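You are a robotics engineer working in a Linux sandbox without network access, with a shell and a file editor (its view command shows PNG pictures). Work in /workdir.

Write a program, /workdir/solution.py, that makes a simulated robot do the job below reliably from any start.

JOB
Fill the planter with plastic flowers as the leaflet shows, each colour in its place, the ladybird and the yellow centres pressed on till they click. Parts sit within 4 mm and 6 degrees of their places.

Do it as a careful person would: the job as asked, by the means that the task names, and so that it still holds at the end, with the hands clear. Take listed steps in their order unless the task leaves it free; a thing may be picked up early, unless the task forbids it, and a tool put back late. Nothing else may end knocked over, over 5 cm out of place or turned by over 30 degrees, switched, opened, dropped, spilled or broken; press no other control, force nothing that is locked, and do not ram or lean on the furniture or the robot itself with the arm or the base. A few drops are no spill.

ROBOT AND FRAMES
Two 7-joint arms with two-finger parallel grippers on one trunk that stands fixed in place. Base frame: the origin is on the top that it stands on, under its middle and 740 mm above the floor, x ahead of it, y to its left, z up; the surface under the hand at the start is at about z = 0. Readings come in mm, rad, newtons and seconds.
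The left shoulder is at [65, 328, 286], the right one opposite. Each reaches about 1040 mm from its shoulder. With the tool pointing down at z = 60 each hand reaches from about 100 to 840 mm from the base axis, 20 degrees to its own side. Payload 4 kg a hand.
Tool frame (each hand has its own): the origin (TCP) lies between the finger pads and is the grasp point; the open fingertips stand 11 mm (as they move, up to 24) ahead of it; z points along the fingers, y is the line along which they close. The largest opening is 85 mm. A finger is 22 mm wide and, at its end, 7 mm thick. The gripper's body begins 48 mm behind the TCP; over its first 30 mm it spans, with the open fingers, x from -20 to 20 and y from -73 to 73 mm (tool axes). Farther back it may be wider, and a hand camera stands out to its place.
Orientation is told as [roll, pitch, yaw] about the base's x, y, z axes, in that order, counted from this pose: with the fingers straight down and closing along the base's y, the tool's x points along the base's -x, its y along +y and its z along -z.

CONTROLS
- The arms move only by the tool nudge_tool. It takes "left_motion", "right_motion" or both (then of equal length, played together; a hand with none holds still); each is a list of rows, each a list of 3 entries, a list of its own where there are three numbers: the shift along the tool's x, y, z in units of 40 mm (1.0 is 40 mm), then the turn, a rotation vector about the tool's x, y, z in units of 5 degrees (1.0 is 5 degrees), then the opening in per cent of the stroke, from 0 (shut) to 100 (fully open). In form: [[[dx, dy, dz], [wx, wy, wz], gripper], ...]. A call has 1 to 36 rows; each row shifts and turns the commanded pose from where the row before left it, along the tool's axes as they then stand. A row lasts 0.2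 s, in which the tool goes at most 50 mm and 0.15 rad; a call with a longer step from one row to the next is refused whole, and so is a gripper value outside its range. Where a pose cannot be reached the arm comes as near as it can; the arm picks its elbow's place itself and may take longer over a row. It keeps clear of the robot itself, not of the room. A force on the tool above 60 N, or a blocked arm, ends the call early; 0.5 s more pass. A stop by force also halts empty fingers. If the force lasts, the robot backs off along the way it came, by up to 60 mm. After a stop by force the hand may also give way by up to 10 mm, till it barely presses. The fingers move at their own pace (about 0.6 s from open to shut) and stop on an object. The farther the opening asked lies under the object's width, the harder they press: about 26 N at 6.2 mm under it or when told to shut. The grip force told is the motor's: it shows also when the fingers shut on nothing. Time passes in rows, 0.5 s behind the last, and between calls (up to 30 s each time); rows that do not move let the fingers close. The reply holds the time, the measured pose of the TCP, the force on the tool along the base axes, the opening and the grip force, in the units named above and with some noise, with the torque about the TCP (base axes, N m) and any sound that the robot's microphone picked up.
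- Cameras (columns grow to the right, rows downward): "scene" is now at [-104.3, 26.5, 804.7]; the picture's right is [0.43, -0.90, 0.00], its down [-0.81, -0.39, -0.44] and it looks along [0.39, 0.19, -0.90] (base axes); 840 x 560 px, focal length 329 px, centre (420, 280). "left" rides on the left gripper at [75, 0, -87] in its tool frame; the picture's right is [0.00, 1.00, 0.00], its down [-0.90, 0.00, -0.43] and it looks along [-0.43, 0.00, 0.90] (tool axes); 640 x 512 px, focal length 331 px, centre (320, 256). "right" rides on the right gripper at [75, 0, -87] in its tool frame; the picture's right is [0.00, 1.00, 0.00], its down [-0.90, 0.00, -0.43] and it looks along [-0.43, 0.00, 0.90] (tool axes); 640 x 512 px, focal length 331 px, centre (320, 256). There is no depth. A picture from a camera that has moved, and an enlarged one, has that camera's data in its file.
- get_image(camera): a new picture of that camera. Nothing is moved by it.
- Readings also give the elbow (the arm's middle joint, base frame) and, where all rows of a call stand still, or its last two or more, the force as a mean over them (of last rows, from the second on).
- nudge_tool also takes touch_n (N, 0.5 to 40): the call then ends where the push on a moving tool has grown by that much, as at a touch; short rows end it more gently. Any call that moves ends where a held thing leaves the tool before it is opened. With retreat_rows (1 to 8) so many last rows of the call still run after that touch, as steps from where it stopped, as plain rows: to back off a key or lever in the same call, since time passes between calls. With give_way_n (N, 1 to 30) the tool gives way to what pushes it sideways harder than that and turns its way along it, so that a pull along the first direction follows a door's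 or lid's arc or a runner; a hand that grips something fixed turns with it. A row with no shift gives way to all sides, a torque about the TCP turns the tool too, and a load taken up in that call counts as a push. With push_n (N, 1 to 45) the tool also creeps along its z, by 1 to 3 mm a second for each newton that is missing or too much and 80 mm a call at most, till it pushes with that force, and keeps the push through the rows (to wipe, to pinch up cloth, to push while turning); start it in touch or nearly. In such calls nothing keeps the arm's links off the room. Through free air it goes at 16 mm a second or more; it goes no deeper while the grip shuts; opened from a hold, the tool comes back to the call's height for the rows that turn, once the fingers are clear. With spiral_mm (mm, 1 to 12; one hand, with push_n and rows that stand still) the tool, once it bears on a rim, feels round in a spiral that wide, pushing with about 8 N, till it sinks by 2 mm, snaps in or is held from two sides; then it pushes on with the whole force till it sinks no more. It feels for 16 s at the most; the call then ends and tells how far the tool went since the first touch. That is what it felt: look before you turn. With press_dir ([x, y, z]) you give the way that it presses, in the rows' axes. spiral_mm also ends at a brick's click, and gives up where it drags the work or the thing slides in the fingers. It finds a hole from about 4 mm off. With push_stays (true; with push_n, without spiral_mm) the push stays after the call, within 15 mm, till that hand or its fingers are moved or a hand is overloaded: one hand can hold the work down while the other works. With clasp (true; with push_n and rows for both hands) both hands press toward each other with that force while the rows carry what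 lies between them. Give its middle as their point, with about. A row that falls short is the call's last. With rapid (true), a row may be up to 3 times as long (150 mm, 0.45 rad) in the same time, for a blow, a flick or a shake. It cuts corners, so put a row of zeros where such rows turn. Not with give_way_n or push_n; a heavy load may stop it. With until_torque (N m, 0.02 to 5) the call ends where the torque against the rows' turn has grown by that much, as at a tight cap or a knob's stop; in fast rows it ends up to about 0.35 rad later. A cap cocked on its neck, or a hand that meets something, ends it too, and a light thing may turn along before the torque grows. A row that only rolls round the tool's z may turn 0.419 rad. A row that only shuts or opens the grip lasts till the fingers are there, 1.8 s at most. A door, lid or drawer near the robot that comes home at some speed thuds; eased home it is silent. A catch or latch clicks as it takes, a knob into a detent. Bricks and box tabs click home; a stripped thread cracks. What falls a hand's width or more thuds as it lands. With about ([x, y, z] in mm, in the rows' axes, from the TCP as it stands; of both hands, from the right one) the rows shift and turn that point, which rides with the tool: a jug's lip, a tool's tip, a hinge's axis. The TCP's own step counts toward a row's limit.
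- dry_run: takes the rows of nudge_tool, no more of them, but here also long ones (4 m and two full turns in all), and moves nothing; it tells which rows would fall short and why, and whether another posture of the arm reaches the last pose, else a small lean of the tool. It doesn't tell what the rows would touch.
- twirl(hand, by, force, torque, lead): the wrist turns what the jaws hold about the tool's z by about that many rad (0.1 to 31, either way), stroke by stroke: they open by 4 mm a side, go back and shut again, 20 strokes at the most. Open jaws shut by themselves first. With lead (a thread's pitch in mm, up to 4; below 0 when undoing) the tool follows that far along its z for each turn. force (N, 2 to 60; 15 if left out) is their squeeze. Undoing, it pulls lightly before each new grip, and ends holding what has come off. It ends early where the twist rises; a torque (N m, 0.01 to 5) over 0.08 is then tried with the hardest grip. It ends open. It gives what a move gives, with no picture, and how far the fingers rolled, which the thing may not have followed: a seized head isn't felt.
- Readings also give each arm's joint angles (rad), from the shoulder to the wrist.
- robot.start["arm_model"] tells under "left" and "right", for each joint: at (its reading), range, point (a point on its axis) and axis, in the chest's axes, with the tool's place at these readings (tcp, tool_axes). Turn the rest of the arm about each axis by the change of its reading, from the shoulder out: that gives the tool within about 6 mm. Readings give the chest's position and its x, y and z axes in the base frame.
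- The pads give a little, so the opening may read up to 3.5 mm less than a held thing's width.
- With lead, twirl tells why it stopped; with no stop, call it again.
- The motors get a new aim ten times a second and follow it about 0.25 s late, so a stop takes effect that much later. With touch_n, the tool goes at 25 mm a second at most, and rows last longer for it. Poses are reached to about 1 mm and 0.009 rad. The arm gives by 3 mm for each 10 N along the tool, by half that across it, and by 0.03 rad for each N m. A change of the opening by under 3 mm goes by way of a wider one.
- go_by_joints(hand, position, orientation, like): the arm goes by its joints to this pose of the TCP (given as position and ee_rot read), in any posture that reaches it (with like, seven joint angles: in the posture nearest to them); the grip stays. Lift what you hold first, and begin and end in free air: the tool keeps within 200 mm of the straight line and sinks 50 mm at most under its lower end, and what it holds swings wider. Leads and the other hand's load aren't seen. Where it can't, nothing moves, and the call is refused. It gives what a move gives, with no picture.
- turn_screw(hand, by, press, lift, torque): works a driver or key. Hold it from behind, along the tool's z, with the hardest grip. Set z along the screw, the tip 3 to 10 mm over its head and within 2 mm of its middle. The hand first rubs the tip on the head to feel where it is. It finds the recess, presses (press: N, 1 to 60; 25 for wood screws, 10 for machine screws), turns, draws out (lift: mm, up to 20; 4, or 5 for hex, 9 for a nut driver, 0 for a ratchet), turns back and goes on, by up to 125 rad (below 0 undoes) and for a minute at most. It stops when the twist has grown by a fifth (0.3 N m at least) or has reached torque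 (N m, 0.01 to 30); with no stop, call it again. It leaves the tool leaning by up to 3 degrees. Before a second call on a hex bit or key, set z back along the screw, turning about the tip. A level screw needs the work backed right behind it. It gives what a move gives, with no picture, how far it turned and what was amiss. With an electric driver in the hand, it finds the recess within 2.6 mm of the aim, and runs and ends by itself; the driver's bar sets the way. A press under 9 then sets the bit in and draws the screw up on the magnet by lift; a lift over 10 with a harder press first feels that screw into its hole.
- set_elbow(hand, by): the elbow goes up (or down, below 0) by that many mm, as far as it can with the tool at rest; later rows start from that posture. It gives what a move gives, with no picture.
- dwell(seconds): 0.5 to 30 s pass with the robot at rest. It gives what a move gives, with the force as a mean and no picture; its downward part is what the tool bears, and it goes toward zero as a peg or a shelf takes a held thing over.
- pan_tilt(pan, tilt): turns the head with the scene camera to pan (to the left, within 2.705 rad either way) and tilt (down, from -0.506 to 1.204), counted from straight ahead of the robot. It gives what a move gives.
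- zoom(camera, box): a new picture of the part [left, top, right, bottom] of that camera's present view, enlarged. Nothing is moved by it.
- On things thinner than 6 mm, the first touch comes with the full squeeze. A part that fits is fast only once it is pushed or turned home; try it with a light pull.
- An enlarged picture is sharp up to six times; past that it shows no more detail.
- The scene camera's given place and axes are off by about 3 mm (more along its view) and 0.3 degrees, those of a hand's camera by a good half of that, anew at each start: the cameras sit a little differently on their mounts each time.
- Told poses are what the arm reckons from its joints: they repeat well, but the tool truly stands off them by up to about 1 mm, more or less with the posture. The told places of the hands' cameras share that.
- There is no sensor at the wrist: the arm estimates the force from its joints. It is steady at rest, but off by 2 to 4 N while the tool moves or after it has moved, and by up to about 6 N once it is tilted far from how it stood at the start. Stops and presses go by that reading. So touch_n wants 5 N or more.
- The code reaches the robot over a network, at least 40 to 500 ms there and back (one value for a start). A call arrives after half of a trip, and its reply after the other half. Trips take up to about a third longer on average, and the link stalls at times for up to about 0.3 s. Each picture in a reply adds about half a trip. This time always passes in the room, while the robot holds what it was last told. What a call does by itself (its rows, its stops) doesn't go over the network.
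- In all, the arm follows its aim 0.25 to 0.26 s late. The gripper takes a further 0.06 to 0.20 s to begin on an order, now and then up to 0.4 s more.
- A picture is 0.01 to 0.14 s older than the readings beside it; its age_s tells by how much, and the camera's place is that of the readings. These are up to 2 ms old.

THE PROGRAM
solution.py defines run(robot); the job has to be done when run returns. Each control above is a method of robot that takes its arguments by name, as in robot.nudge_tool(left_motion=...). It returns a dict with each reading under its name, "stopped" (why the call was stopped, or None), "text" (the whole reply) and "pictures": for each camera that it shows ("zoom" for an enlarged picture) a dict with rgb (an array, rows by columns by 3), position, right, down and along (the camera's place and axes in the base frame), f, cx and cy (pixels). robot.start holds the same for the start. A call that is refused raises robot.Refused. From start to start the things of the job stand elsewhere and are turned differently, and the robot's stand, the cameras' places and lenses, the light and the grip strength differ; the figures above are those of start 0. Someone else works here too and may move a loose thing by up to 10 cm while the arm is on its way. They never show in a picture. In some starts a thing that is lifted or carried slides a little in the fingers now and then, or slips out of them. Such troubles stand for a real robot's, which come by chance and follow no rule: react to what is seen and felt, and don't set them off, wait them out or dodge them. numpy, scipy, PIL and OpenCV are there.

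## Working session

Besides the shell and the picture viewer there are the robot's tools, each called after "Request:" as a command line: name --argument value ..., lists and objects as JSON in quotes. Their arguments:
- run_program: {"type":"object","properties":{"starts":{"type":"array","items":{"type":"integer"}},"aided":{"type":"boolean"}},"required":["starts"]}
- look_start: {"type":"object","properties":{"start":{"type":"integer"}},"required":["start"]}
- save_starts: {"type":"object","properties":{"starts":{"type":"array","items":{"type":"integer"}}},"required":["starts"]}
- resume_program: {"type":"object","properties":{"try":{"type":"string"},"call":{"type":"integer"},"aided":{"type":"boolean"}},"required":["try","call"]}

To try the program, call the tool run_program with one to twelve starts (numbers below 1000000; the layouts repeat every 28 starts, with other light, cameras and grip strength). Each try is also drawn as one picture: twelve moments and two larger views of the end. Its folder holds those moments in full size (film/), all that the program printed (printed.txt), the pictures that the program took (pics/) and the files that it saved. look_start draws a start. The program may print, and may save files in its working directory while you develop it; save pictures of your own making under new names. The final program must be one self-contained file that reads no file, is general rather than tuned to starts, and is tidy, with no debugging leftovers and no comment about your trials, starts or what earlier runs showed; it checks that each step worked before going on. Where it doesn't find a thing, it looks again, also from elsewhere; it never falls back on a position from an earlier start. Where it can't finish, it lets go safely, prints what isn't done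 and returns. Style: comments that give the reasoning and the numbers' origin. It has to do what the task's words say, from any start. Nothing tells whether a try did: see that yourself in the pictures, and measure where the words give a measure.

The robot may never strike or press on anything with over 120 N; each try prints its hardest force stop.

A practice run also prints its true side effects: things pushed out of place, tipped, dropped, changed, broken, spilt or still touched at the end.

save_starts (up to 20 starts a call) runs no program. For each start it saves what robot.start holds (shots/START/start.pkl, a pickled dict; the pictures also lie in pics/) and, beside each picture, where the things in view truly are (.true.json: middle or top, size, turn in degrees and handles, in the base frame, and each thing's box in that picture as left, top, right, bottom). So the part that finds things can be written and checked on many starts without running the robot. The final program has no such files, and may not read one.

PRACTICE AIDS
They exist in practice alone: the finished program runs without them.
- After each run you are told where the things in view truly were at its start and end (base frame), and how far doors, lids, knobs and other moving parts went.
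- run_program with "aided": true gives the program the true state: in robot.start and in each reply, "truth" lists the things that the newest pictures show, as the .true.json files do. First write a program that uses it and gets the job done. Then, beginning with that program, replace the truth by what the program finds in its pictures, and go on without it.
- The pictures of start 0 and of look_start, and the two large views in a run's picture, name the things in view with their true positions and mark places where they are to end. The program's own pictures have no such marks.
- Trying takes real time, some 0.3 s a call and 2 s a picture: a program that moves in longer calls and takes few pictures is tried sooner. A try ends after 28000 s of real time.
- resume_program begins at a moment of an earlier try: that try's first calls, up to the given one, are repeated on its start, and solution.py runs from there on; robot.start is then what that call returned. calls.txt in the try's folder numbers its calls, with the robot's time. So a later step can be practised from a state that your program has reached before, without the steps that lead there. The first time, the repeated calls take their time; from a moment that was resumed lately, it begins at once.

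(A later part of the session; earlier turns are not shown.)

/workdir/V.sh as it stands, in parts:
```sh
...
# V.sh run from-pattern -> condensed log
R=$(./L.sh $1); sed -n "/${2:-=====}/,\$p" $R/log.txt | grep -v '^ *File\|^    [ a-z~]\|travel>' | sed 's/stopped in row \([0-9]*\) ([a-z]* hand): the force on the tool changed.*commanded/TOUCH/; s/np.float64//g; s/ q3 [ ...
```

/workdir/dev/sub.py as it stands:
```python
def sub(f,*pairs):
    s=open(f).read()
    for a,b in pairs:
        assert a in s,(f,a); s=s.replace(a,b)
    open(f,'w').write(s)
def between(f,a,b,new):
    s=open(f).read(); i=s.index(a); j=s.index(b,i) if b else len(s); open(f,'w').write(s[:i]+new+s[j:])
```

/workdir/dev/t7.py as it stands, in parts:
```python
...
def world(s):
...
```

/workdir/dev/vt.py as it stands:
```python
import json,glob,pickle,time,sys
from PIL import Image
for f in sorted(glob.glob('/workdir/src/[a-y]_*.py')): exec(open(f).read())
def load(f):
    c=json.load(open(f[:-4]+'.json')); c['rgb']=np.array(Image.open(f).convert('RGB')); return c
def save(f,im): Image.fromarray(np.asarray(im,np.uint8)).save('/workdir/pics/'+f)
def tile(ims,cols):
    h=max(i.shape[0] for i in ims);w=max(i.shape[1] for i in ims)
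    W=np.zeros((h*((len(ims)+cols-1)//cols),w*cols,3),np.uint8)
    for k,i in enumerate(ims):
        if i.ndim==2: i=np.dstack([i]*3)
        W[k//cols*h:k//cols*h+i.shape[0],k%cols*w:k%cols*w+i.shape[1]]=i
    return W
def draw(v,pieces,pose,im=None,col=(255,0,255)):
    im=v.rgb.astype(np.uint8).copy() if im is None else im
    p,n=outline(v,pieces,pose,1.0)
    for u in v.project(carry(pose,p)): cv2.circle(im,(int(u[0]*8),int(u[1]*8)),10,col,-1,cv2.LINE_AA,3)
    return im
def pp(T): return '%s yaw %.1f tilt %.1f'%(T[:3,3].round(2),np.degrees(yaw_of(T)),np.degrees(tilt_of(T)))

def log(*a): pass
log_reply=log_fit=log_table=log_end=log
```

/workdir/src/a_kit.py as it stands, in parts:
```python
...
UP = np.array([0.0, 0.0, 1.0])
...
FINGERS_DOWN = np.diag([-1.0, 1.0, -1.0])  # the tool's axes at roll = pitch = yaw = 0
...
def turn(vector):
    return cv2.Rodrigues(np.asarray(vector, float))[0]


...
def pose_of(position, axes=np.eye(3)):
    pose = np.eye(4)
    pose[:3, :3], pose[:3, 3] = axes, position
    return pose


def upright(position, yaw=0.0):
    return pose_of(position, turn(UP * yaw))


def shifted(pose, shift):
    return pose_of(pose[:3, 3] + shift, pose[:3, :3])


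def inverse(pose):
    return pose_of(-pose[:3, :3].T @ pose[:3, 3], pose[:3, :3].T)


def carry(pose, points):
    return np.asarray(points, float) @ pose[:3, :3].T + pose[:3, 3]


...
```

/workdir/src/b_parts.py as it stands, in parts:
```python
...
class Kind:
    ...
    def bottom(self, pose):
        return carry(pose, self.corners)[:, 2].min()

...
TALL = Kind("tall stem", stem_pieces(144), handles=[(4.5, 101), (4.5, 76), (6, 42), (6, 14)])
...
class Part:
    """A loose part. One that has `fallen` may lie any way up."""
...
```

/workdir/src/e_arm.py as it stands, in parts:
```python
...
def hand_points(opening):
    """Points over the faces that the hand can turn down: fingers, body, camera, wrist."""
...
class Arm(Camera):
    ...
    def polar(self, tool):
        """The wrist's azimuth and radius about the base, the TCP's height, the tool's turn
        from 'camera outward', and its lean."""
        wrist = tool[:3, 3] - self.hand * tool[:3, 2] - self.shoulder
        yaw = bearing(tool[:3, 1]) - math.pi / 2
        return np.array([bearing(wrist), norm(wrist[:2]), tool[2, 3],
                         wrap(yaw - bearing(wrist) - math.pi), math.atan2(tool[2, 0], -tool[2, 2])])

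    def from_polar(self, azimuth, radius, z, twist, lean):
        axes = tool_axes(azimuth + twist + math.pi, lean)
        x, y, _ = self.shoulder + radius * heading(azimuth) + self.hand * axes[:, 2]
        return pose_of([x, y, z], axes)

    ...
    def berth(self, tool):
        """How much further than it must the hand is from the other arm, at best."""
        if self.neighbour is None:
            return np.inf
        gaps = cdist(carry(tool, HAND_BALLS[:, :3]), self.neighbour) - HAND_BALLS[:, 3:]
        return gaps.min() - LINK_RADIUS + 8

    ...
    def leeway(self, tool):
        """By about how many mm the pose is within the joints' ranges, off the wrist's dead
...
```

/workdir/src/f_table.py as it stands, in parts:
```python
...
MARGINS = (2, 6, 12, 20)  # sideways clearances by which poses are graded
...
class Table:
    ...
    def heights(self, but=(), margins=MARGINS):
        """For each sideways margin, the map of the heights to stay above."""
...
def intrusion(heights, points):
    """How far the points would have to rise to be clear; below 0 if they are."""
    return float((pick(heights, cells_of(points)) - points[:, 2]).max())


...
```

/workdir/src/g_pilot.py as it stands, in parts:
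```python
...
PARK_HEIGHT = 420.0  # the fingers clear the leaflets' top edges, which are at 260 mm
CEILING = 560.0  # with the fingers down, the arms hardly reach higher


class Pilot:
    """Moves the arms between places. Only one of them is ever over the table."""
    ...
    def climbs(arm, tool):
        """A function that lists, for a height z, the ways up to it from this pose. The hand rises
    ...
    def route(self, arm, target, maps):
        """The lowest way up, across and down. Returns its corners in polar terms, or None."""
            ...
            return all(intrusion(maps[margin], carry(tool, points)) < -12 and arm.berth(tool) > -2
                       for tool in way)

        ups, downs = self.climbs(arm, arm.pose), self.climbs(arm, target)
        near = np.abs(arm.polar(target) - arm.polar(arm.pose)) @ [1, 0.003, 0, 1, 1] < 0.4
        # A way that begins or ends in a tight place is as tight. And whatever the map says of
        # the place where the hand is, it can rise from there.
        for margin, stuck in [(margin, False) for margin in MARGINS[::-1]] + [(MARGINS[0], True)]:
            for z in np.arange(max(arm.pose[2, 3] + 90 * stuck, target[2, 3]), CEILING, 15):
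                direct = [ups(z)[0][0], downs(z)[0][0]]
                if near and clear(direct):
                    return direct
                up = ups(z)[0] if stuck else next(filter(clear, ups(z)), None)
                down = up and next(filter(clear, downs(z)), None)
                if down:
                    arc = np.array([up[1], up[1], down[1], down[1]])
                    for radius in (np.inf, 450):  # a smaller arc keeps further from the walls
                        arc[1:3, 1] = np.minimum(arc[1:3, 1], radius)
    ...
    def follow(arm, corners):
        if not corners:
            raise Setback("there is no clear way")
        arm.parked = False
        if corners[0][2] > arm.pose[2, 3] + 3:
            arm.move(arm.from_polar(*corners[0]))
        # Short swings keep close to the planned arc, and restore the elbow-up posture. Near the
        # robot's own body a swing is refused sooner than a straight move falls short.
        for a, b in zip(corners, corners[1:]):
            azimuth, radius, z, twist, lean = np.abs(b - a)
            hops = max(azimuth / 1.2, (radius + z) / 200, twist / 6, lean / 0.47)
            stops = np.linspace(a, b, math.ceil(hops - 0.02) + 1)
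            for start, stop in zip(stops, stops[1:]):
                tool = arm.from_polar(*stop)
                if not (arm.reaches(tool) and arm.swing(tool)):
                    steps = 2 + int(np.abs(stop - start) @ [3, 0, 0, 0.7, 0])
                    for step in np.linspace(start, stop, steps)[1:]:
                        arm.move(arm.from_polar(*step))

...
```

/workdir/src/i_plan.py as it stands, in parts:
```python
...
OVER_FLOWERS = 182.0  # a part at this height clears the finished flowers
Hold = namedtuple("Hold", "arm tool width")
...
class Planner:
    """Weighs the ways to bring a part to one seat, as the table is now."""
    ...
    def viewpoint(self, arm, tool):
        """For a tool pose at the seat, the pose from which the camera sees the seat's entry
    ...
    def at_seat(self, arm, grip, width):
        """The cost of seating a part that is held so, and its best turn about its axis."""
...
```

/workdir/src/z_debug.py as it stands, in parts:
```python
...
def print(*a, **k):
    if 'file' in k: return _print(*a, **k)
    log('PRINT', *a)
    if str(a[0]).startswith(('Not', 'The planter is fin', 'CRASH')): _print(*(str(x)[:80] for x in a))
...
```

View /workdir/pics/a.png

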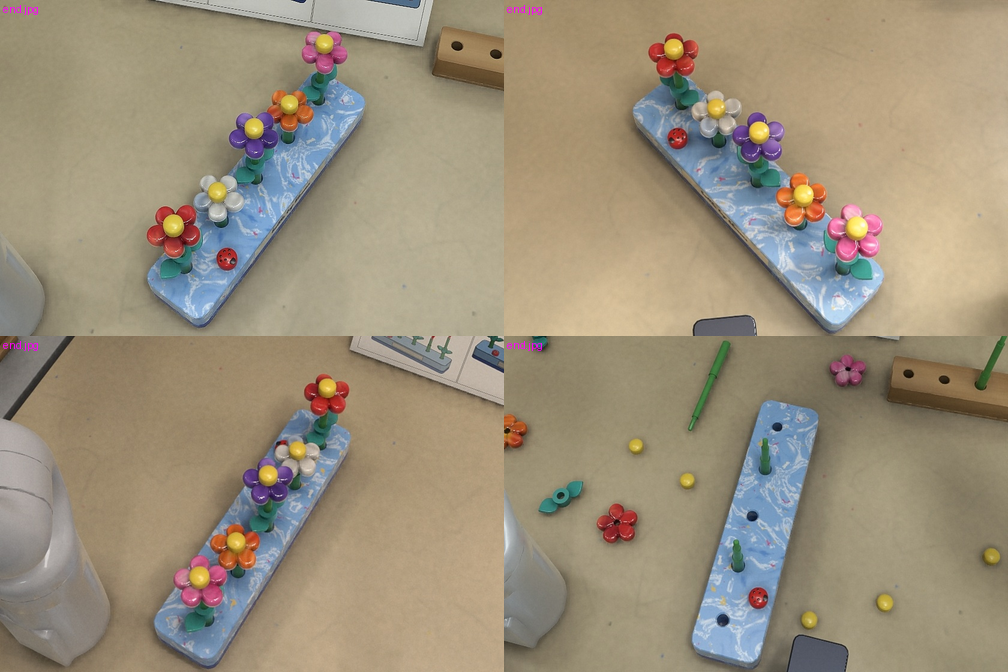

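```bash
cd /workdir && sed -n '/===== green tall stem of flower 1 1/,$p' runs/029_start27/log.txt | sed 's/np.float64//g; s/stopped in row \([0-9]*\) ([a-z]* hand): the force on the tool changed.*commanded/TOUCH/' | cut -c1-190 | head -130
```

```text
===== green tall stem of flower 1 1 cpu 35 real 231
  . r 224.1 travel>follow>move [262.9, 100.7, 257.5] [0.002, 0.007, -1.588] F [0.7, 1.4, -0.7] w 17.7 0.1 q3 -0.031  
  . r 226.6 approach>hover>travel>follow>swing [440.5, -89.8, 256.6] [0.0, 0.002, -1.576] F [-0.8, 2.4, -0.4] w 17.7 0.0 q3 -0.014  
  . r 227.3 hover>travel>move [440.4, -89.3, 256.7] [0.002, 0.002, -1.576] F [-1.0, 1.4, -0.7] w 17.7 0.1 q3 -0.014  
#53 sight tall stem [442.79 -93.35   5.89] yaw 0.0 tilt 0.0 share 0.87
choose right [58.  0.] cost 1.1
  . r 229.6 attempt>grasp>set_opening>rest [440.4, -89.3, 256.6] [0.002, 0.002, -1.576] F [-0.6, 2.1, -1.3] w 17.7 0.1 q3 -0.014  
  . r 230.8 grasp>travel>move [442.5, -93.6, 191.7] [0.0, 0.0, -1.576] F [0.4, 1.8, 1.5] w 17.7 0.0 q3 -0.021  
#54 sight tall stem [442.76 -93.79   5.74] yaw 0.0 tilt 0.0 share 0.82
  . r 231.9 attempt>grasp>move [442.4, -93.6, 192.1] [0.002, 0.002, -1.576] F [1.2, 0.9, 1.5] w 17.7 0.0 q3 -0.021  
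  . r 235.5 work_through>attempt>grasp [442.0, -93.5, 116.3] [0.0, 0.0, -1.576] F [0.7, 0.4, -0.3] w 17.7 0.1 q3 -0.028  
  . r 236.6 attempt>grasp>set_opening>rest [442.3, -93.5, 116.5] [0.002, 0.0, -1.567] F [-0.1, 1.0, -0.8] w 8.8 38.8 q3 -0.03  
grip [ -0.29   0.   110.76] 8.8
  . r 238.2 work_through>attempt>move [442.6, -94.0, 172.5] [0.002, 0.002, -1.567] F [2.2, 0.5, -0.6] w 8.8 38.8 q3 -0.04  
  . r 240.2 travel>follow>move [441.4, -94.0, 292.7] [0.0, 0.0, -1.567] F [0.3, 2.1, -1.4] w 8.8 39.5 q3 -0.056  
  . r 244.1 attempt>put>travel>follow>swing [83.0, 104.2, 292.5] [0.001, -0.002, -1.578] F [2.9, 0.9, -0.6] w 0.0 31.9 q3 -0.045 stopped (right hand): the held thing left the tool; the comma
PRINT The green tall stem of flower 1: the right arm did not arrive (stopped (right hand): the held thing left the tool; the commanded pose is now the measured one).
===== green tall stem of flower 1 2 cpu 38 real 252
  . r 245.2 work_through>attempt>unload>rest [83.1, 104.2, 292.5] [0.001, -0.002, -1.578] F [2.6, 0.9, -0.3] w 0.0 31.2 q3 -0.045  
  . r 246.2 unload>release>set_opening>rest [83.1, 104.2, 292.4] [0.001, -0.002, -1.578] F [2.3, 1.1, 0.0] w 9.9 0.1 q3 -0.045  
DROPPED [ 83.21 103.68 181.74] yaw -0.6 tilt 0.1
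  . r 254.7 attempt>hover>travel>follow>swing [83.9, 104.0, 291.9] [-0.004, 0.002, 2.081] F [1.7, 1.2, -0.8] w 9.9 0.1 q3 0.024  
  . r 255.4 hover>travel>move [84.0, 104.5, 276.3] [-0.004, 0.002, 2.081] F [1.0, 0.6, 0.5] w 9.9 0.1 q3 0.023  
  . r 256.8 work_through>attempt>set_opening>rest [84.0, 104.6, 276.2] [-0.004, 0.002, 2.081] F [0.7, 1.1, 0.7] w 85.3 0.0 q3 0.023  
#55 planter  [203.57  91.34   0.  ] yaw -0.9 tilt 0.0 share 1.00
#56 placed tall stem [ 85.79 104.55  12.  ] yaw -0.9 tilt 0.0 share 0.00
   off [2.02 1.3  0.  ] yaw -0.0 tilt 0.0 trust 0.00
PRINT The green tall stem of flower 1: it is not to be seen in its seat.
===== green tall stem of flower 1 3 cpu 39 real 262
  . r 266.0 attempt>hover>travel>follow>swing [83.1, 103.3, 276.2] [0.003, 0.0, -1.59] F [1.3, 0.2, -0.3] w 85.3 0.1 q3 -0.047  
  . r 266.8 hover>travel>move [83.1, 103.3, 276.1] [0.003, 0.0, -1.59] F [1.7, 0.2, 0.2] w 85.3 0.0 q3 -0.047  
  . r 267.5 work_through>attempt>set_opening>rest [83.1, 103.3, 276.1] [0.003, 0.0, -1.59] F [1.3, 0.7, -0.4] w 85.3 0.2 q3 -0.047  
#57 planter  [203.19  92.17   0.  ] yaw -0.9 tilt 0.0 share 0.99
#58 placed tall stem [ 87.27 103.77  12.  ] yaw -0.9 tilt 0.0 share 0.00
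   off [ 3.92 -0.13  0.  ] yaw -0.0 tilt 0.0 trust 0.00
PRINT The green tall stem of flower 1: it is not to be seen in its seat.
===== green tall stem of flower 1 4 cpu 39 real 270
  . r 276.8 attempt>hover>travel>follow>swing [83.3, 103.4, 275.7] [-0.005, -0.001, 2.081] F [0.1, 1.5, -1.7] w 85.3 0.1 q3 0.007  
  . r 277.5 hover>travel>move [83.4, 103.4, 275.7] [-0.005, -0.001, 2.081] F [-0.2, 1.7, -2.3] w 85.3 0.0 q3 0.007  
  . r 278.3 work_through>attempt>set_opening>rest [83.4, 103.4, 275.7] [-0.005, -0.001, 2.081] F [0.1, 1.3, -2.3] w 85.3 0.0 q3 0.007  
#59 planter  [203.49  90.93   0.  ] yaw -1.0 tilt 0.0 share 1.00
#60 placed tall stem [ 80.9  101.58  12.  ] yaw -1.0 tilt 0.0 share 0.00
   off [-2.74 -1.4  -0.  ] yaw -0.0 tilt 0.0 trust 0.00
PRINT The green tall stem of flower 1: it is not to be seen in its seat.
===== green tall stem of flower 1 5 cpu 40 real 277
  . r 280.7 travel>follow>move [81.8, 102.0, 419.9] [-0.005, -0.001, 2.081] F [0.8, -0.2, 0.4] w 85.3 0.0 q3 0.003  
  . r 283.8 overviews>park>travel>follow>swing [424.6, -87.5, 420.2] [-0.003, 0.002, 1.794] F [1.5, 1.0, -0.7] w 85.3 0.0 q3 0.052  
  . r 286.9 overviews>park>travel>follow>swing [476.6, -478.4, 419.7] [0.0, 0.002, 1.513] F [0.3, 1.6, 0.0] w 85.3 0.0 q3 0.058  
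  . r 290.2 overviews>park>travel>follow>swing [190.8, -756.4, 419.9] [-0.002, -0.005, 1.227] F [1.0, 1.1, 0.8] w 85.3 0.1 q3 -0.033  
  . r 293.2 overviews>park>travel>follow>swing [-205.5, -693.3, 420.2] [-0.003, 0.0, 0.946] F [1.4, 1.8, -0.2] w 85.3 0.0 q3 0.079  
   fallen [((1.94), 90, 40), ((1.54), 128, 40), ((1.52), 77, 42), ((1.51), 93, 34)] overlap 0.94
#61 scan lost tall stem [213.45  61.68  46.  ] yaw 161.5 tilt 90.0 share 1.00
  . r 302.4 examine>hover>travel>follow>swing [269.1, -674.9, 420.2] [0.002, 0.0, 2.136] F [-1.0, 0.8, -1.5] w 85.3 0.1 q3 -0.002  
  . r 306.1 examine>hover>travel>follow>swing [412.5, -276.6, 420.2] [0.005, -0.001, -2.96] F [0.0, 0.2, -1.5] w 85.3 0.1 q3 -0.099  
  . r 309.9 examine>hover>travel>follow>swing [134.4, -29.0, 419.8] [0.003, 0.0, -1.773] F [0.6, 1.4, 0.4] w 85.3 0.0 q3 -0.389  
  . r 311.9 hover>travel>move [134.8, -29.4, 217.7] [0.002, -0.002, -1.775] F [-0.6, 1.6, -0.6] w 85.3 0.1 q3 -0.422  
  . r 312.6 approach>examine>set_opening>rest [134.6, -29.6, 217.9] [0.003, 0.002, -1.775] F [0.2, 1.7, -0.3] w 85.3 0.1 q3 -0.422  
  . r 315.0 examine>hover>travel>follow>swing [137.0, 110.2, 217.4] [0.0, -0.002, -1.775] F [1.2, 0.3, -0.1] w 85.3 0.1 q3 -0.028  
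  . r 315.8 hover>travel>move [137.1, 109.8, 217.7] [-0.002, 0.0, -1.775] F [1.5, 0.4, -0.2] w 85.3 0.1 q3 -0.028  
  . r 316.5 approach>examine>set_opening>rest [137.1, 109.8, 217.7] [-0.002, 0.0, -1.775] F [1.0, 0.6, 0.3] w 85.3 0.1 q3 -0.03  
   fallen [((1.94), 90, 40), ((1.77), 90, 39), ((1.76), 90, 39), ((1.75), 90, 39)] overlap 0.96
#62 examine tall stem [216.76  58.92  45.96] yaw 161.2 tilt 90.0 share 0.98
#63 examine tall stem [216.76  58.92  45.96] yaw 161.2 tilt 90.0 share 0.98
  . r 325.7 approach>hover>travel>follow>swing [121.0, 91.5, 217.8] [0.003, 0.002, -0.324] F [1.0, 0.0, 0.7] w 85.3 0.1 q3 0.01  
  . r 326.4 hover>travel>move [121.1, 91.7, 196.0] [0.0, 0.0, -0.325] F [1.1, 2.1, 0.5] w 85.3 0.0 q3 0.005  
choose right [ 80. -15.] cost 77.0
  . r 328.4 attempt>grasp>set_opening>rest [121.1, 91.3, 196.1] [0.0, 0.0, -0.325] F [1.1, 0.9, 1.1] w 21.1 0.1 q3 0.005  
  . r 330.2 attempt>grasp>travel>follow>swing [201.0, 64.0, 196.1] [-0.004, -0.262, -0.33] F [-1.4, 0.3, -1.8] w 21.1 0.2 q3 -0.04  
  . r 331.6 grasp>travel>move [200.5, 64.2, 96.2] [-0.004, -0.263, -0.33] F [0.0, -0.2, -0.8] w 21.1 0.0 q3 -0.023  
  . r 333.4 work_through>attempt>grasp [200.9, 64.1, 68.2] [-0.004, -0.263, -0.33] F [0.0, 0.0, -0.1] w 21.1 0.1 q3 -0.009  
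  . r 334.3 attempt>grasp>set_opening>rest [200.8, 64.1, 68.3] [-0.004, -0.263, -0.33] F [-0.6, -0.1, -2.0] w 11.9 38.7 q3 -0.009  
grip [-10.39   0.    25.94] 11.9
  . r 335.9 work_through>attempt>move [200.3, 64.5, 124.0] [0.0, -0.262, -0.33] F [-0.2, 0.3, -0.9] w 11.9 39.1 q3 -0.028  
===== green tall stem of flower 1 6 cpu 50 real 323
SET DOWN [412.   212.19   6.  ] yaw 90.2 tilt 90.0 [115. -15.]
  . r 342.4 travel>follow>move [199.7, 64.6, 154.1] [-0.002, -0.262, -0.328] F [-0.9, -0.8, -0.3] w 11.9 39.1 q3 -0.047  
  . r 344.1 attempt>unload>travel>follow>swing [200.5, 64.8, 154.7] [0.0, -0.005, -0.519] F [-1.4, 1.1, -0.5] w 11.9 39.1 q3 -0.007  
  . r 346.6 attempt>unload>travel>follow>swing [296.2, 52.4, 153.5] [0.002, 0.0, -0.115] F [-0.1, 0.8, -0.5] w 11.9 38.4 q3 -0.049  
  . r 349.4 attempt>unload>travel>follow>swing [395.2, 211.8, 153.4] [0.002, 0.0, -0.117] F [-0.6, 0.7, -0.7] w 11.9 39.1 q3 -0.061  
  . r 350.9 attempt>unload>travel>follow>swing [395.3, 212.3, 153.3] [0.003, -0.266, 0.0] F [-0.4, -0.1, -0.5] w 11.9 38.9 q3 0.031  
  . r 352.2 unload>travel>move [395.5, 212.6, 49.1] [0.001, -0.264, -0.002] F [0.3, 0.2, 0.3] w 11.9 38.8 q3 0.033  
  . r 354.6 work_through>attempt>unload [395.6, 212.1, 27.8] [0.002, -0.262, -0.001] F [0.3, 0.0, 0.8] w 11.9 38.6 q3 0.033  
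  . r 355.7 unload>release>set_opening>rest [395.5, 212.1, 27.7] [0.002, -0.262, -0.001] F [-0.2, 0.8, 0.4] w 20.4 0.1 q3 0.033  
  . r 357.5 attempt>unload>move [394.8, 212.6, 88.0] [0.002, -0.262, -0.001] F [0.1, 0.9, -2.3] w 20.4 0.0 q3 0.035  
  . r 359.7 travel>follow>move [394.4, 212.1, 178.5] [0.002, -0.262, -0.001] F [1.0, 0.8, 1.4] w 20.4 0.1 q3 0.003  
  . r 361.2 examine>hover>travel>follow>swing [394.6, 212.8, 177.5] [0.002, 0.0, -0.112] F [0.1, 1.8, 0.4] w 20.4 0.1 q3 0.003  
  . r 368.1 examine>hover>travel>follow>swing [256.9, 204.3, 178.3] [0.0, 0.002, -2.046] F [0.9, 1.1, -0.3] w 20.4 0.1 q3 -0.009  
  . r 368.9 hover>travel>move [257.0, 204.3, 178.1] [0.0, 0.002, -2.046] F [1.5, 1.2, -0.2] w 20.4 0.1 q3 -0.009  
  . r 370.2 approach>examine>set_opening>rest [257.0, 204.3, 178.0] [0.0, 0.002, -2.046] F [0.8, -0.3, -1.3] w 85.3 0.1 q3 -0.009  
  . r 372.0 examine>hover>travel>follow>swing [381.9, 139.5, 177.6] [-0.002, 0.002, -2.046] F [-0.4, 0.8, 0.5] w 85.3 0.1 q3 -0.017  
  . r 372.7 hover>travel>move [381.5, 139.8, 177.9] [0.0, 0.002, -2.046] F [0.2, 0.7, -1.2] w 85.3 0.0 q3 -0.016  
  . r 373.5 approach>examine>set_opening>rest [381.4, 139.8, 177.8] [0.0, 0.002, -2.046] F [-0.3, 0.7, -0.7] w 85.3 0.1 q3 -0.016  
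   fallen [((1.96), 90, 0), ((1.74), 89, -1), ((1.73), 90, -1), ((1.73), 90, -1)] overlap 0.96
#64 examine tall stem [412.11 214.95   5.98] yaw 179.7 tilt 90.0 share 0.99
#65 examine tall stem [412.11 214.95   5.98] yaw 179.7 tilt 90.0 share 0.99
  . r 382.5 approach>hover>travel>follow>swing [311.1, 215.1, 178.0] [0.0, 0.0, -3.136] F [1.7, 0.6, -1.0] w 85.3 0.2 q3 -0.002  
  . r 383.2 hover>travel>move [311.3, 216.2, 156.2] [0.0, 0.0, -3.136] F [0.4, 1.1, 0.3] w 85.3 0.1 q3 -0.002  
choose right [-87.  60.] cost 13.9
  . r 385.5 attempt>grasp>set_opening>rest [311.2, 215.9, 156.3] [0.0, 0.0, -3.136] F [1.2, 3.0, 0.3] w 20.7 0.1 q3 -0.002  
  . r 387.3 travel>follow>move [310.7, 215.8, 231.5] [0.0, 0.0, -3.136] F [1.0, 1.8, -1.5] w 20.7 0.1 q3 0.0  
  . r 389.2 attempt>grasp>travel>follow>swing [441.4, 159.8, 231.1] [0.002, 0.0, 2.533] F [0.0, 0.7, -0.9] w 20.7 0.0 q3 0.014  
  . r 391.0 attempt>grasp>travel>follow>swing [420.8, 162.7, 230.8] [0.0, 0.347, 2.731] F [3.1, 0.1, -0.8] w 20.7 0.0 q3 0.009  
  . r 392.9 attempt>grasp>travel>follow>swing [399.8, 182.2, 231.7] [0.0, 0.702, 2.934] F [0.1, -0.5, 0.2] w 20.7 0.1 q3 0.023  
  . r 394.8 attempt>grasp>travel>follow>swing [357.2, 215.4, 231.4] [-0.004, 1.046, 3.13] F [1.4, -1.8, 0.4] w 20.7 0.0 q3 0.016  
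  . r 396.6 grasp>travel>move [358.3, 215.6, 52.0] [-0.005, 1.049, 3.133] F [1.6, -0.5, 0.7] w 20.7 0.0 q3 0.079  
  . r 398.3 work_through>attempt>grasp [357.9, 214.9, 24.1] [-0.003, 1.045, 3.135] F [1.6, -0.5, 1.5] w 20.7 0.1 q3 0.086  
  . r 399.3 attempt>grasp>set_opening>rest [357.9, 214.8, 23.9] [-0.003, 1.045, 3.136] F [1.9, -1.0, 1.3] w 11.6 39.0 q3 0.086  
grip [11.71  0.   55.88] 11.6
  . r 400.8 work_through>attempt>move [357.5, 214.9, 79.4] [-0.005, 1.045, 3.135] F [1.1, -0.5, -1.5] w 11.6 38.2 q3 0.059  
===== green tall stem of flower 1 7 cpu 63 real 375
SET DOWN [340.   212.13   0.01] yaw 0.1 tilt 0.1 [101. -30.]
  . r 404.3 travel>follow>move [357.8, 215.2, 231.7] [-0.012, 1.047, 3.128] F [0.3, -0.3, 0.8] w 0.0 31.0 q3 0.033 stopped in row 7 (right hand): the held thing left the tool; the commanded 
PRINT The green tall stem of flower 1: the right arm did not arrive (stopped in row 7 (right hand): the held thing left the tool; the commanded pose is now the measured one).
===== green tall stem of flower 1 8 cpu 65 real 379
  . r 405.4 work_through>attempt>unload>rest [358.0, 214.5, 228.8] [-0.004, 1.046, 3.136] F [0.9, -1.2, 0.3] w 0.0 31.1 q3 0.033  
  . r 406.4 unload>release>set_opening>rest [358.0, 214.5, 228.8] [-0.004, 1.046, 3.136] F [0.6, -1.3, 0.6] w 9.9 0.0 q3 0.033  
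DROPPED [412.23 214.42 210.94] yaw 26.3 tilt 90.1
  . r 410.1 travel>follow>move [358.8, 215.1, 551.9] [0.016, 1.037, -3.128] F [1.6, 0.0, -1.9] w 9.9 0.0 q3 0.014  
  . r 410.9 travel>follow>move [357.7, 213.6, 555.1] [0.01, 1.04, -3.131] F [1.2, -0.8, 0.0] w 9.9 0.1 q3 0.017  
  . r 412.3 travel>follow>move [366.6, 204.5, 555.4] [-0.005, 0.838, 3.051] F [-0.6, -0.3, 1.4] w 9.9 0.0 q3 0.012  
  . r 413.2 travel>follow>move [372.6, 199.2, 555.7] [-0.005, 0.838, 3.049] F [-0.1, -1.0, 0.6] w 9.9 0.2 q3 0.031  
  . r 414.0 travel>follow>move [371.5, 199.2, 554.8] [-0.012, 0.819, 3.037] F [0.3, -0.3, 1.4] w 9.9 0.1 q3 0.052  
  . r 414.8 travel>follow>move [367.0, 196.6, 553.4] [-0.01, 0.819, 3.037] F [1.1, -1.0, 0.0] w 9.9 0.2 q3 0.037  
  . r 415.6 travel>follow>move [366.7, 196.7, 552.2] [-0.018, 0.794, 3.028] F [-0.5, 0.7, 0.8] w 9.9 0.1 q3 0.042  
  . r 418.3 travel>follow>move [355.3, 209.9, 542.3] [-0.026, 0.794, 3.025] F [1.7, -0.7, 0.9] w 9.9 0.0 q3 -0.016  
PRINT The green tall stem of flower 1: the right arm did not arrive (it fell short).
===== green tall stem of flower 1 9 cpu 66 real 389
  . r 419.2 travel>follow>move [355.4, 209.7, 542.5] [-0.026, 0.795, 3.025] F [0.9, -0.5, -0.8] w 9.9 0.1 q3 -0.014  
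  . r 420.1 travel>follow>move [360.3, 197.8, 544.8] [-0.026, 0.795, 3.025] F [0.7, -0.7, -0.2] w 9.9 0.0 q3 -0.037  
  . r 421.1 travel>follow>move [359.8, 198.1, 544.2] [-0.035, 0.763, 3.004] F [1.5, -0.9, -0.2] w 9.9 0.0 q3 -0.035  
```

```bash
cd /workdir && ls runs/029_start27/map*; grep corner runs/029_start27/log.txt; grep '^planter' runs/029_start27/log.txt; cat dev/t7.py; cp $(ls runs/029_start27/map* | tail -1) pics/a.png
```

```text
runs/029_start27/map_022.png
runs/029_start27/map_065.png
corner [  736. -1100.] [[ -120. -1100.]] [[736. 692.]]
planter [199.96  94.8    0.  ] yaw -0.5 tilt 0.0 leaflet [547.35  51.87   0.  ] yaw 2.1 tilt 0.0 ['red', 'white', 'purple', 'orange', 'pink']
planter [203.49  90.93   0.  ] yaw -1.0 tilt 0.0 leaflet [547.35  51.87   0.  ] yaw 2.1 tilt 0.0 ['red', 'white', 'purple', 'orange', 'pink']
exec(open('/workdir/dev/vt.py').read())
class R: pass
K={'flower head':HEAD,'leaf collar':COLLAR,'flower centre':CENTRE,'tall stem':TALL,'short stem':SHORT,'ladybird':LADYBIRD}
def world(s):
    r=R(); r.start=pickle.load(open(f'/workdir/shots/{s}/start.pkl','rb'))
    arms=[Arm(r,'left'),Arm(r,'right')]; t=Table(arms); t.ceiling[:]=0
    for a,o in itertools.permutations(arms):
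        a.calibrated=True; az=math.copysign(2.2,a.shoulder[1]); a.pose=a.aim=a.from_polar(az,450,420,0,0); q=a.posture(a.pose)
        a.elbow=a.shoulder+a.upper*(math.sin(q[1])*heading(az)+math.cos(q[1])*UP); o.neighbour=a.spine(); a.parked=True
    seen={}
    for cam in ('scene','left','right'):
        T=json.load(open(f'/workdir/shots/{s}/pics/000_{cam}.true.json'))
        for x in T.get('things',T): seen[x['name'],tuple(x['centre'])]=x
    for x in seen.values():
        pose=upright([*x['centre'][:2],0],np.radians(x['yaw']))
        if x['name']=='marbled planter': t.planter=pose
        elif x['name'] in K:
            k=K[x['name']]; t.enter(Part(k,'x',shifted(pose,UP*6*(k in STEMS))))
    t.edge=np.array([[[-100,-1000]],[[720,-1000]],[[720,700]],[[-100,700]]],np.float32)
    t.seats=seats_in_order(HEAD_COLOURS)
    return arms,t
def routed(h,t,arms):
    h.arm.width=h.width+GAP
    return '' if Pilot(arms,t).route(h.arm,shifted(h.tool,UP*30),t.heights()) else ' NOROUTE'
if __name__=='__main__':
  for s in map(int,sys.argv[1:]) if sys.argv[1:] else range(28):
    arms,t=world(s); out=[]
    for p in t.parts:
        seat=[q for q in t.seats if q.kind is p.kind][0]
        d=min(norm((a.shoulder-p.middle())[:2]) for a in arms); m=norm(p.middle()[:2])
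        if d<170 or m<170:
            h,c=Planner(arms,t,seat,p).best_hold(p); out.append('%s %s d%.0f %s'%(p.kind.name[-6:],p.middle()[:2].round(),d,'NONE' if h is None else '%.0f%s%.0f%s'%(c,h.arm.name[0],np.degrees(lean_of(h.tool)),routed(h,t,arms))))
    t.parts=[]; cs=[]
    for seat in t.seats:
        p=Part(seat.kind,'x',t.planter@seat.place); pl=Planner(arms,t,seat,p)
        gs=list(grips_on(p)); gs=gs if seat.kind.folds else gs[:len(LEANS)]
        if seat.kind is HEAD: gs=gs[:2*len(LEANS)]
        best=np.inf
        for tool,w in gs:
            if best>12*lean_of(tool): best=min([best]+[pl.at_seat(a,inverse(tool)@p.pose,w)[0] for a in arms])
        cs.append(best); seat.filled=True
    print(s,'; '.join(out),'| seats',' '.join('%.0f'%c for c in cs),flush=True)
```

View /workdir/pics/a.png

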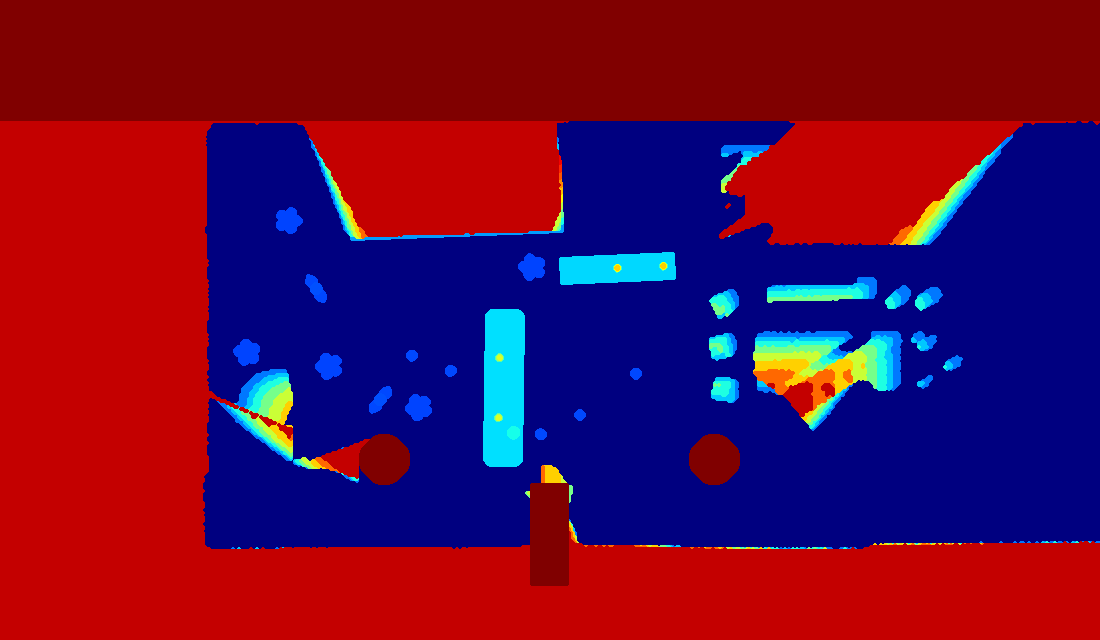

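```bash
cd /workdir && cat > dev/t8.py <<'E'
__name__='x'
exec(open('/workdir/dev/t7.py').read())
np.set_printoptions(suppress=True,precision=2)
arms,t=world(27); a=arms[1]
a.pose=a.aim=pose_of([358.0, 214.5, 228.8],Rotation.from_euler('xyz',[-0.004, 1.046, 3.136]).as_matrix()@FINGERS_DOWN); a.width=10
print(a.hand,a.upper,a.fore,a.shoulder,a.polar(a.pose),a.leeway(a.pose),a.berth(a.pose))
p=Pilot(arms,t); ups=p.climbs(a,a.pose); maps=t.heights(); pts=hand_points(10)
for z in (230,300,400,500,555):
    for w in ups(z):
        way=[a.from_polar(*s) for s in np.linspace(w[0],w[1],12)]
        print(z,w[0],w[1],'leeway',min(a.leeway(x) for x in way).round(),'berth',min(a.berth(x) for x in way).round(),[max(intrusion(maps[m],carry(x,pts)) for x in way).__round__() for m in MARGINS])
E
python3 dev/t8.py
```

```text
309.5000807754337 420.7598008365343 314.4393900261225 [  60.  -330.1  285.9] [  1.52 545.69 228.8   -1.52   1.05] 22.440872723884855 56.102181809712135
230 [  1.52 545.69 230.    -1.52   1.05] [  1.07 620.8  230.    -1.52   0.  ] leeway 23.0 berth 57.0 [-203, -203, 261, 301]
230 [  1.52 545.58 230.    -1.52   1.05] [  1.07 619.81 230.    -1.52   0.  ] leeway 22.0 berth 56.0 [-203, -203, 261, 301]
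230 [  1.52 545.69 230.    -1.52   1.05] [  0.91 620.8  230.    -1.52   0.  ] leeway 23.0 berth 57.0 [-203, -203, -203, 301]
230 [  1.52 545.58 230.    -1.52   1.05] [  0.91 619.81 230.    -1.52   0.  ] leeway 22.0 berth 56.0 [-203, -203, -203, 301]
300 [  1.52 545.69 300.    -1.52   1.05] [  1.07 620.8  300.    -1.52   0.  ] leeway 30.0 berth 78.0 [-273, -273, 191, 231]
300 [  1.74 552.83 300.    -1.74   1.05] [  1.26 572.15 300.    -1.74   0.  ] leeway 22.0 berth 56.0 [135, 162, 224, 309]
300 [  1.52 545.69 300.    -1.52   1.05] [  0.91 620.8  300.    -1.52   0.  ] leeway 30.0 berth 78.0 [-273, -273, -273, 231]
300 [  1.74 552.83 300.    -1.74   1.05] [  1.07 572.15 300.    -1.74   0.  ] leeway 22.0 berth 56.0 [139, 183, 224, 309]Traceback (most recent call last):
  File "/workdir/dev/t8.py", line 11, in <module>
    print(z,w[0],w[1],'leeway',min(a.leeway(x) for x in way).round(),'berth',min(a.berth(x) for x in way).round(),[max(intrusion(maps[m],carry(x,pts)) for x in way).__round__() for m in MARGINS])
                               ^^^^^^^^^^^^^^^^^^^^^^^^^^^^^^^^^^^
AttributeError: 'float' object has no attribute 'round'
```

```bash
cd /workdir && python3 - <<'E'
exec(open('/workdir/dev/sub.py').read())
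sub('src/g_pilot.py',
('''CEILING = 560.0  # with the fingers down, the arms hardly reach higher
''','''CEILING = 450.0  # so does a tall stem in them; much higher, the wrist cannot point down
'''),
('''            for z in np.arange(max(arm.pose[2, 3] + 90 * stuck, target[2, 3]), CEILING, 15):
''','''            lowest = min(max(arm.pose[2, 3] + 90 * stuck, target[2, 3]), CEILING)
            for z in np.arange(lowest, CEILING + 1, 15):
'''),
('''        if corners[0][2] > arm.pose[2, 3] + 3:
''','''        if abs(corners[0][2] - arm.pose[2, 3]) > 3:
'''))
E
cat > dev/t8.py <<'E'
__name__='x'
exec(open('/workdir/dev/t7.py').read())
np.set_printoptions(suppress=True,precision=2)
arms,t=world(27); a=arms[1]
def at(p,r): a.pose=a.aim=pose_of(p,Rotation.from_euler('xyz',r).as_matrix()@FINGERS_DOWN)
at([357.9, 214.8, 23.9],[-0.003, 1.045, 3.136]); a.width=11.6
part=Part(TALL,'green',pose_of([412.11,214.95,5.98],turn(UP*np.radians(179.7))@turn([0,math.pi/2,0])))
a.part=part; a.grip=inverse(a.pose)@part.pose; print(a.grip)
at([357.5, 214.9, 79.4],[-0.003, 1.045, 3.136])
for s in t.seats[:3]: s.filled=True
seat=t.seats[3]; p=Pilot(arms,t)
for _ in range(4):
    pl=Planner(arms,t,seat,part); cost,yaw=pl.at_seat(a,a.grip,a.width); print(cost,yaw)
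    if cost==np.inf: break
    st=t.planter@seat.place@upright([0,0,0],yaw)@inverse(a.grip)
    tool=pl.viewpoint(a,st); above=shifted(tool, UP * max(OVER_FLOWERS - seat.kind.bottom(tool @ a.grip), 0))
    seat.failed.append(Hold(a,tool,a.width))
    print(a.polar(st),a.polar(tool),a.polar(above),a.leeway(above),[intrusion(t.heights()[m],carry(above,hand_points(12))) for m in MARGINS]); print(np.array(p.route(a,above,t.heights())))
E
python3 dev/t8.py
```

```text
[[-0.86  0.   -0.5  11.71]
 [ 0.    1.   -0.   -0.29]
 [ 0.5  -0.   -0.86 55.88]
 [ 0.    0.    0.    1.  ]]
inf 0.0
```

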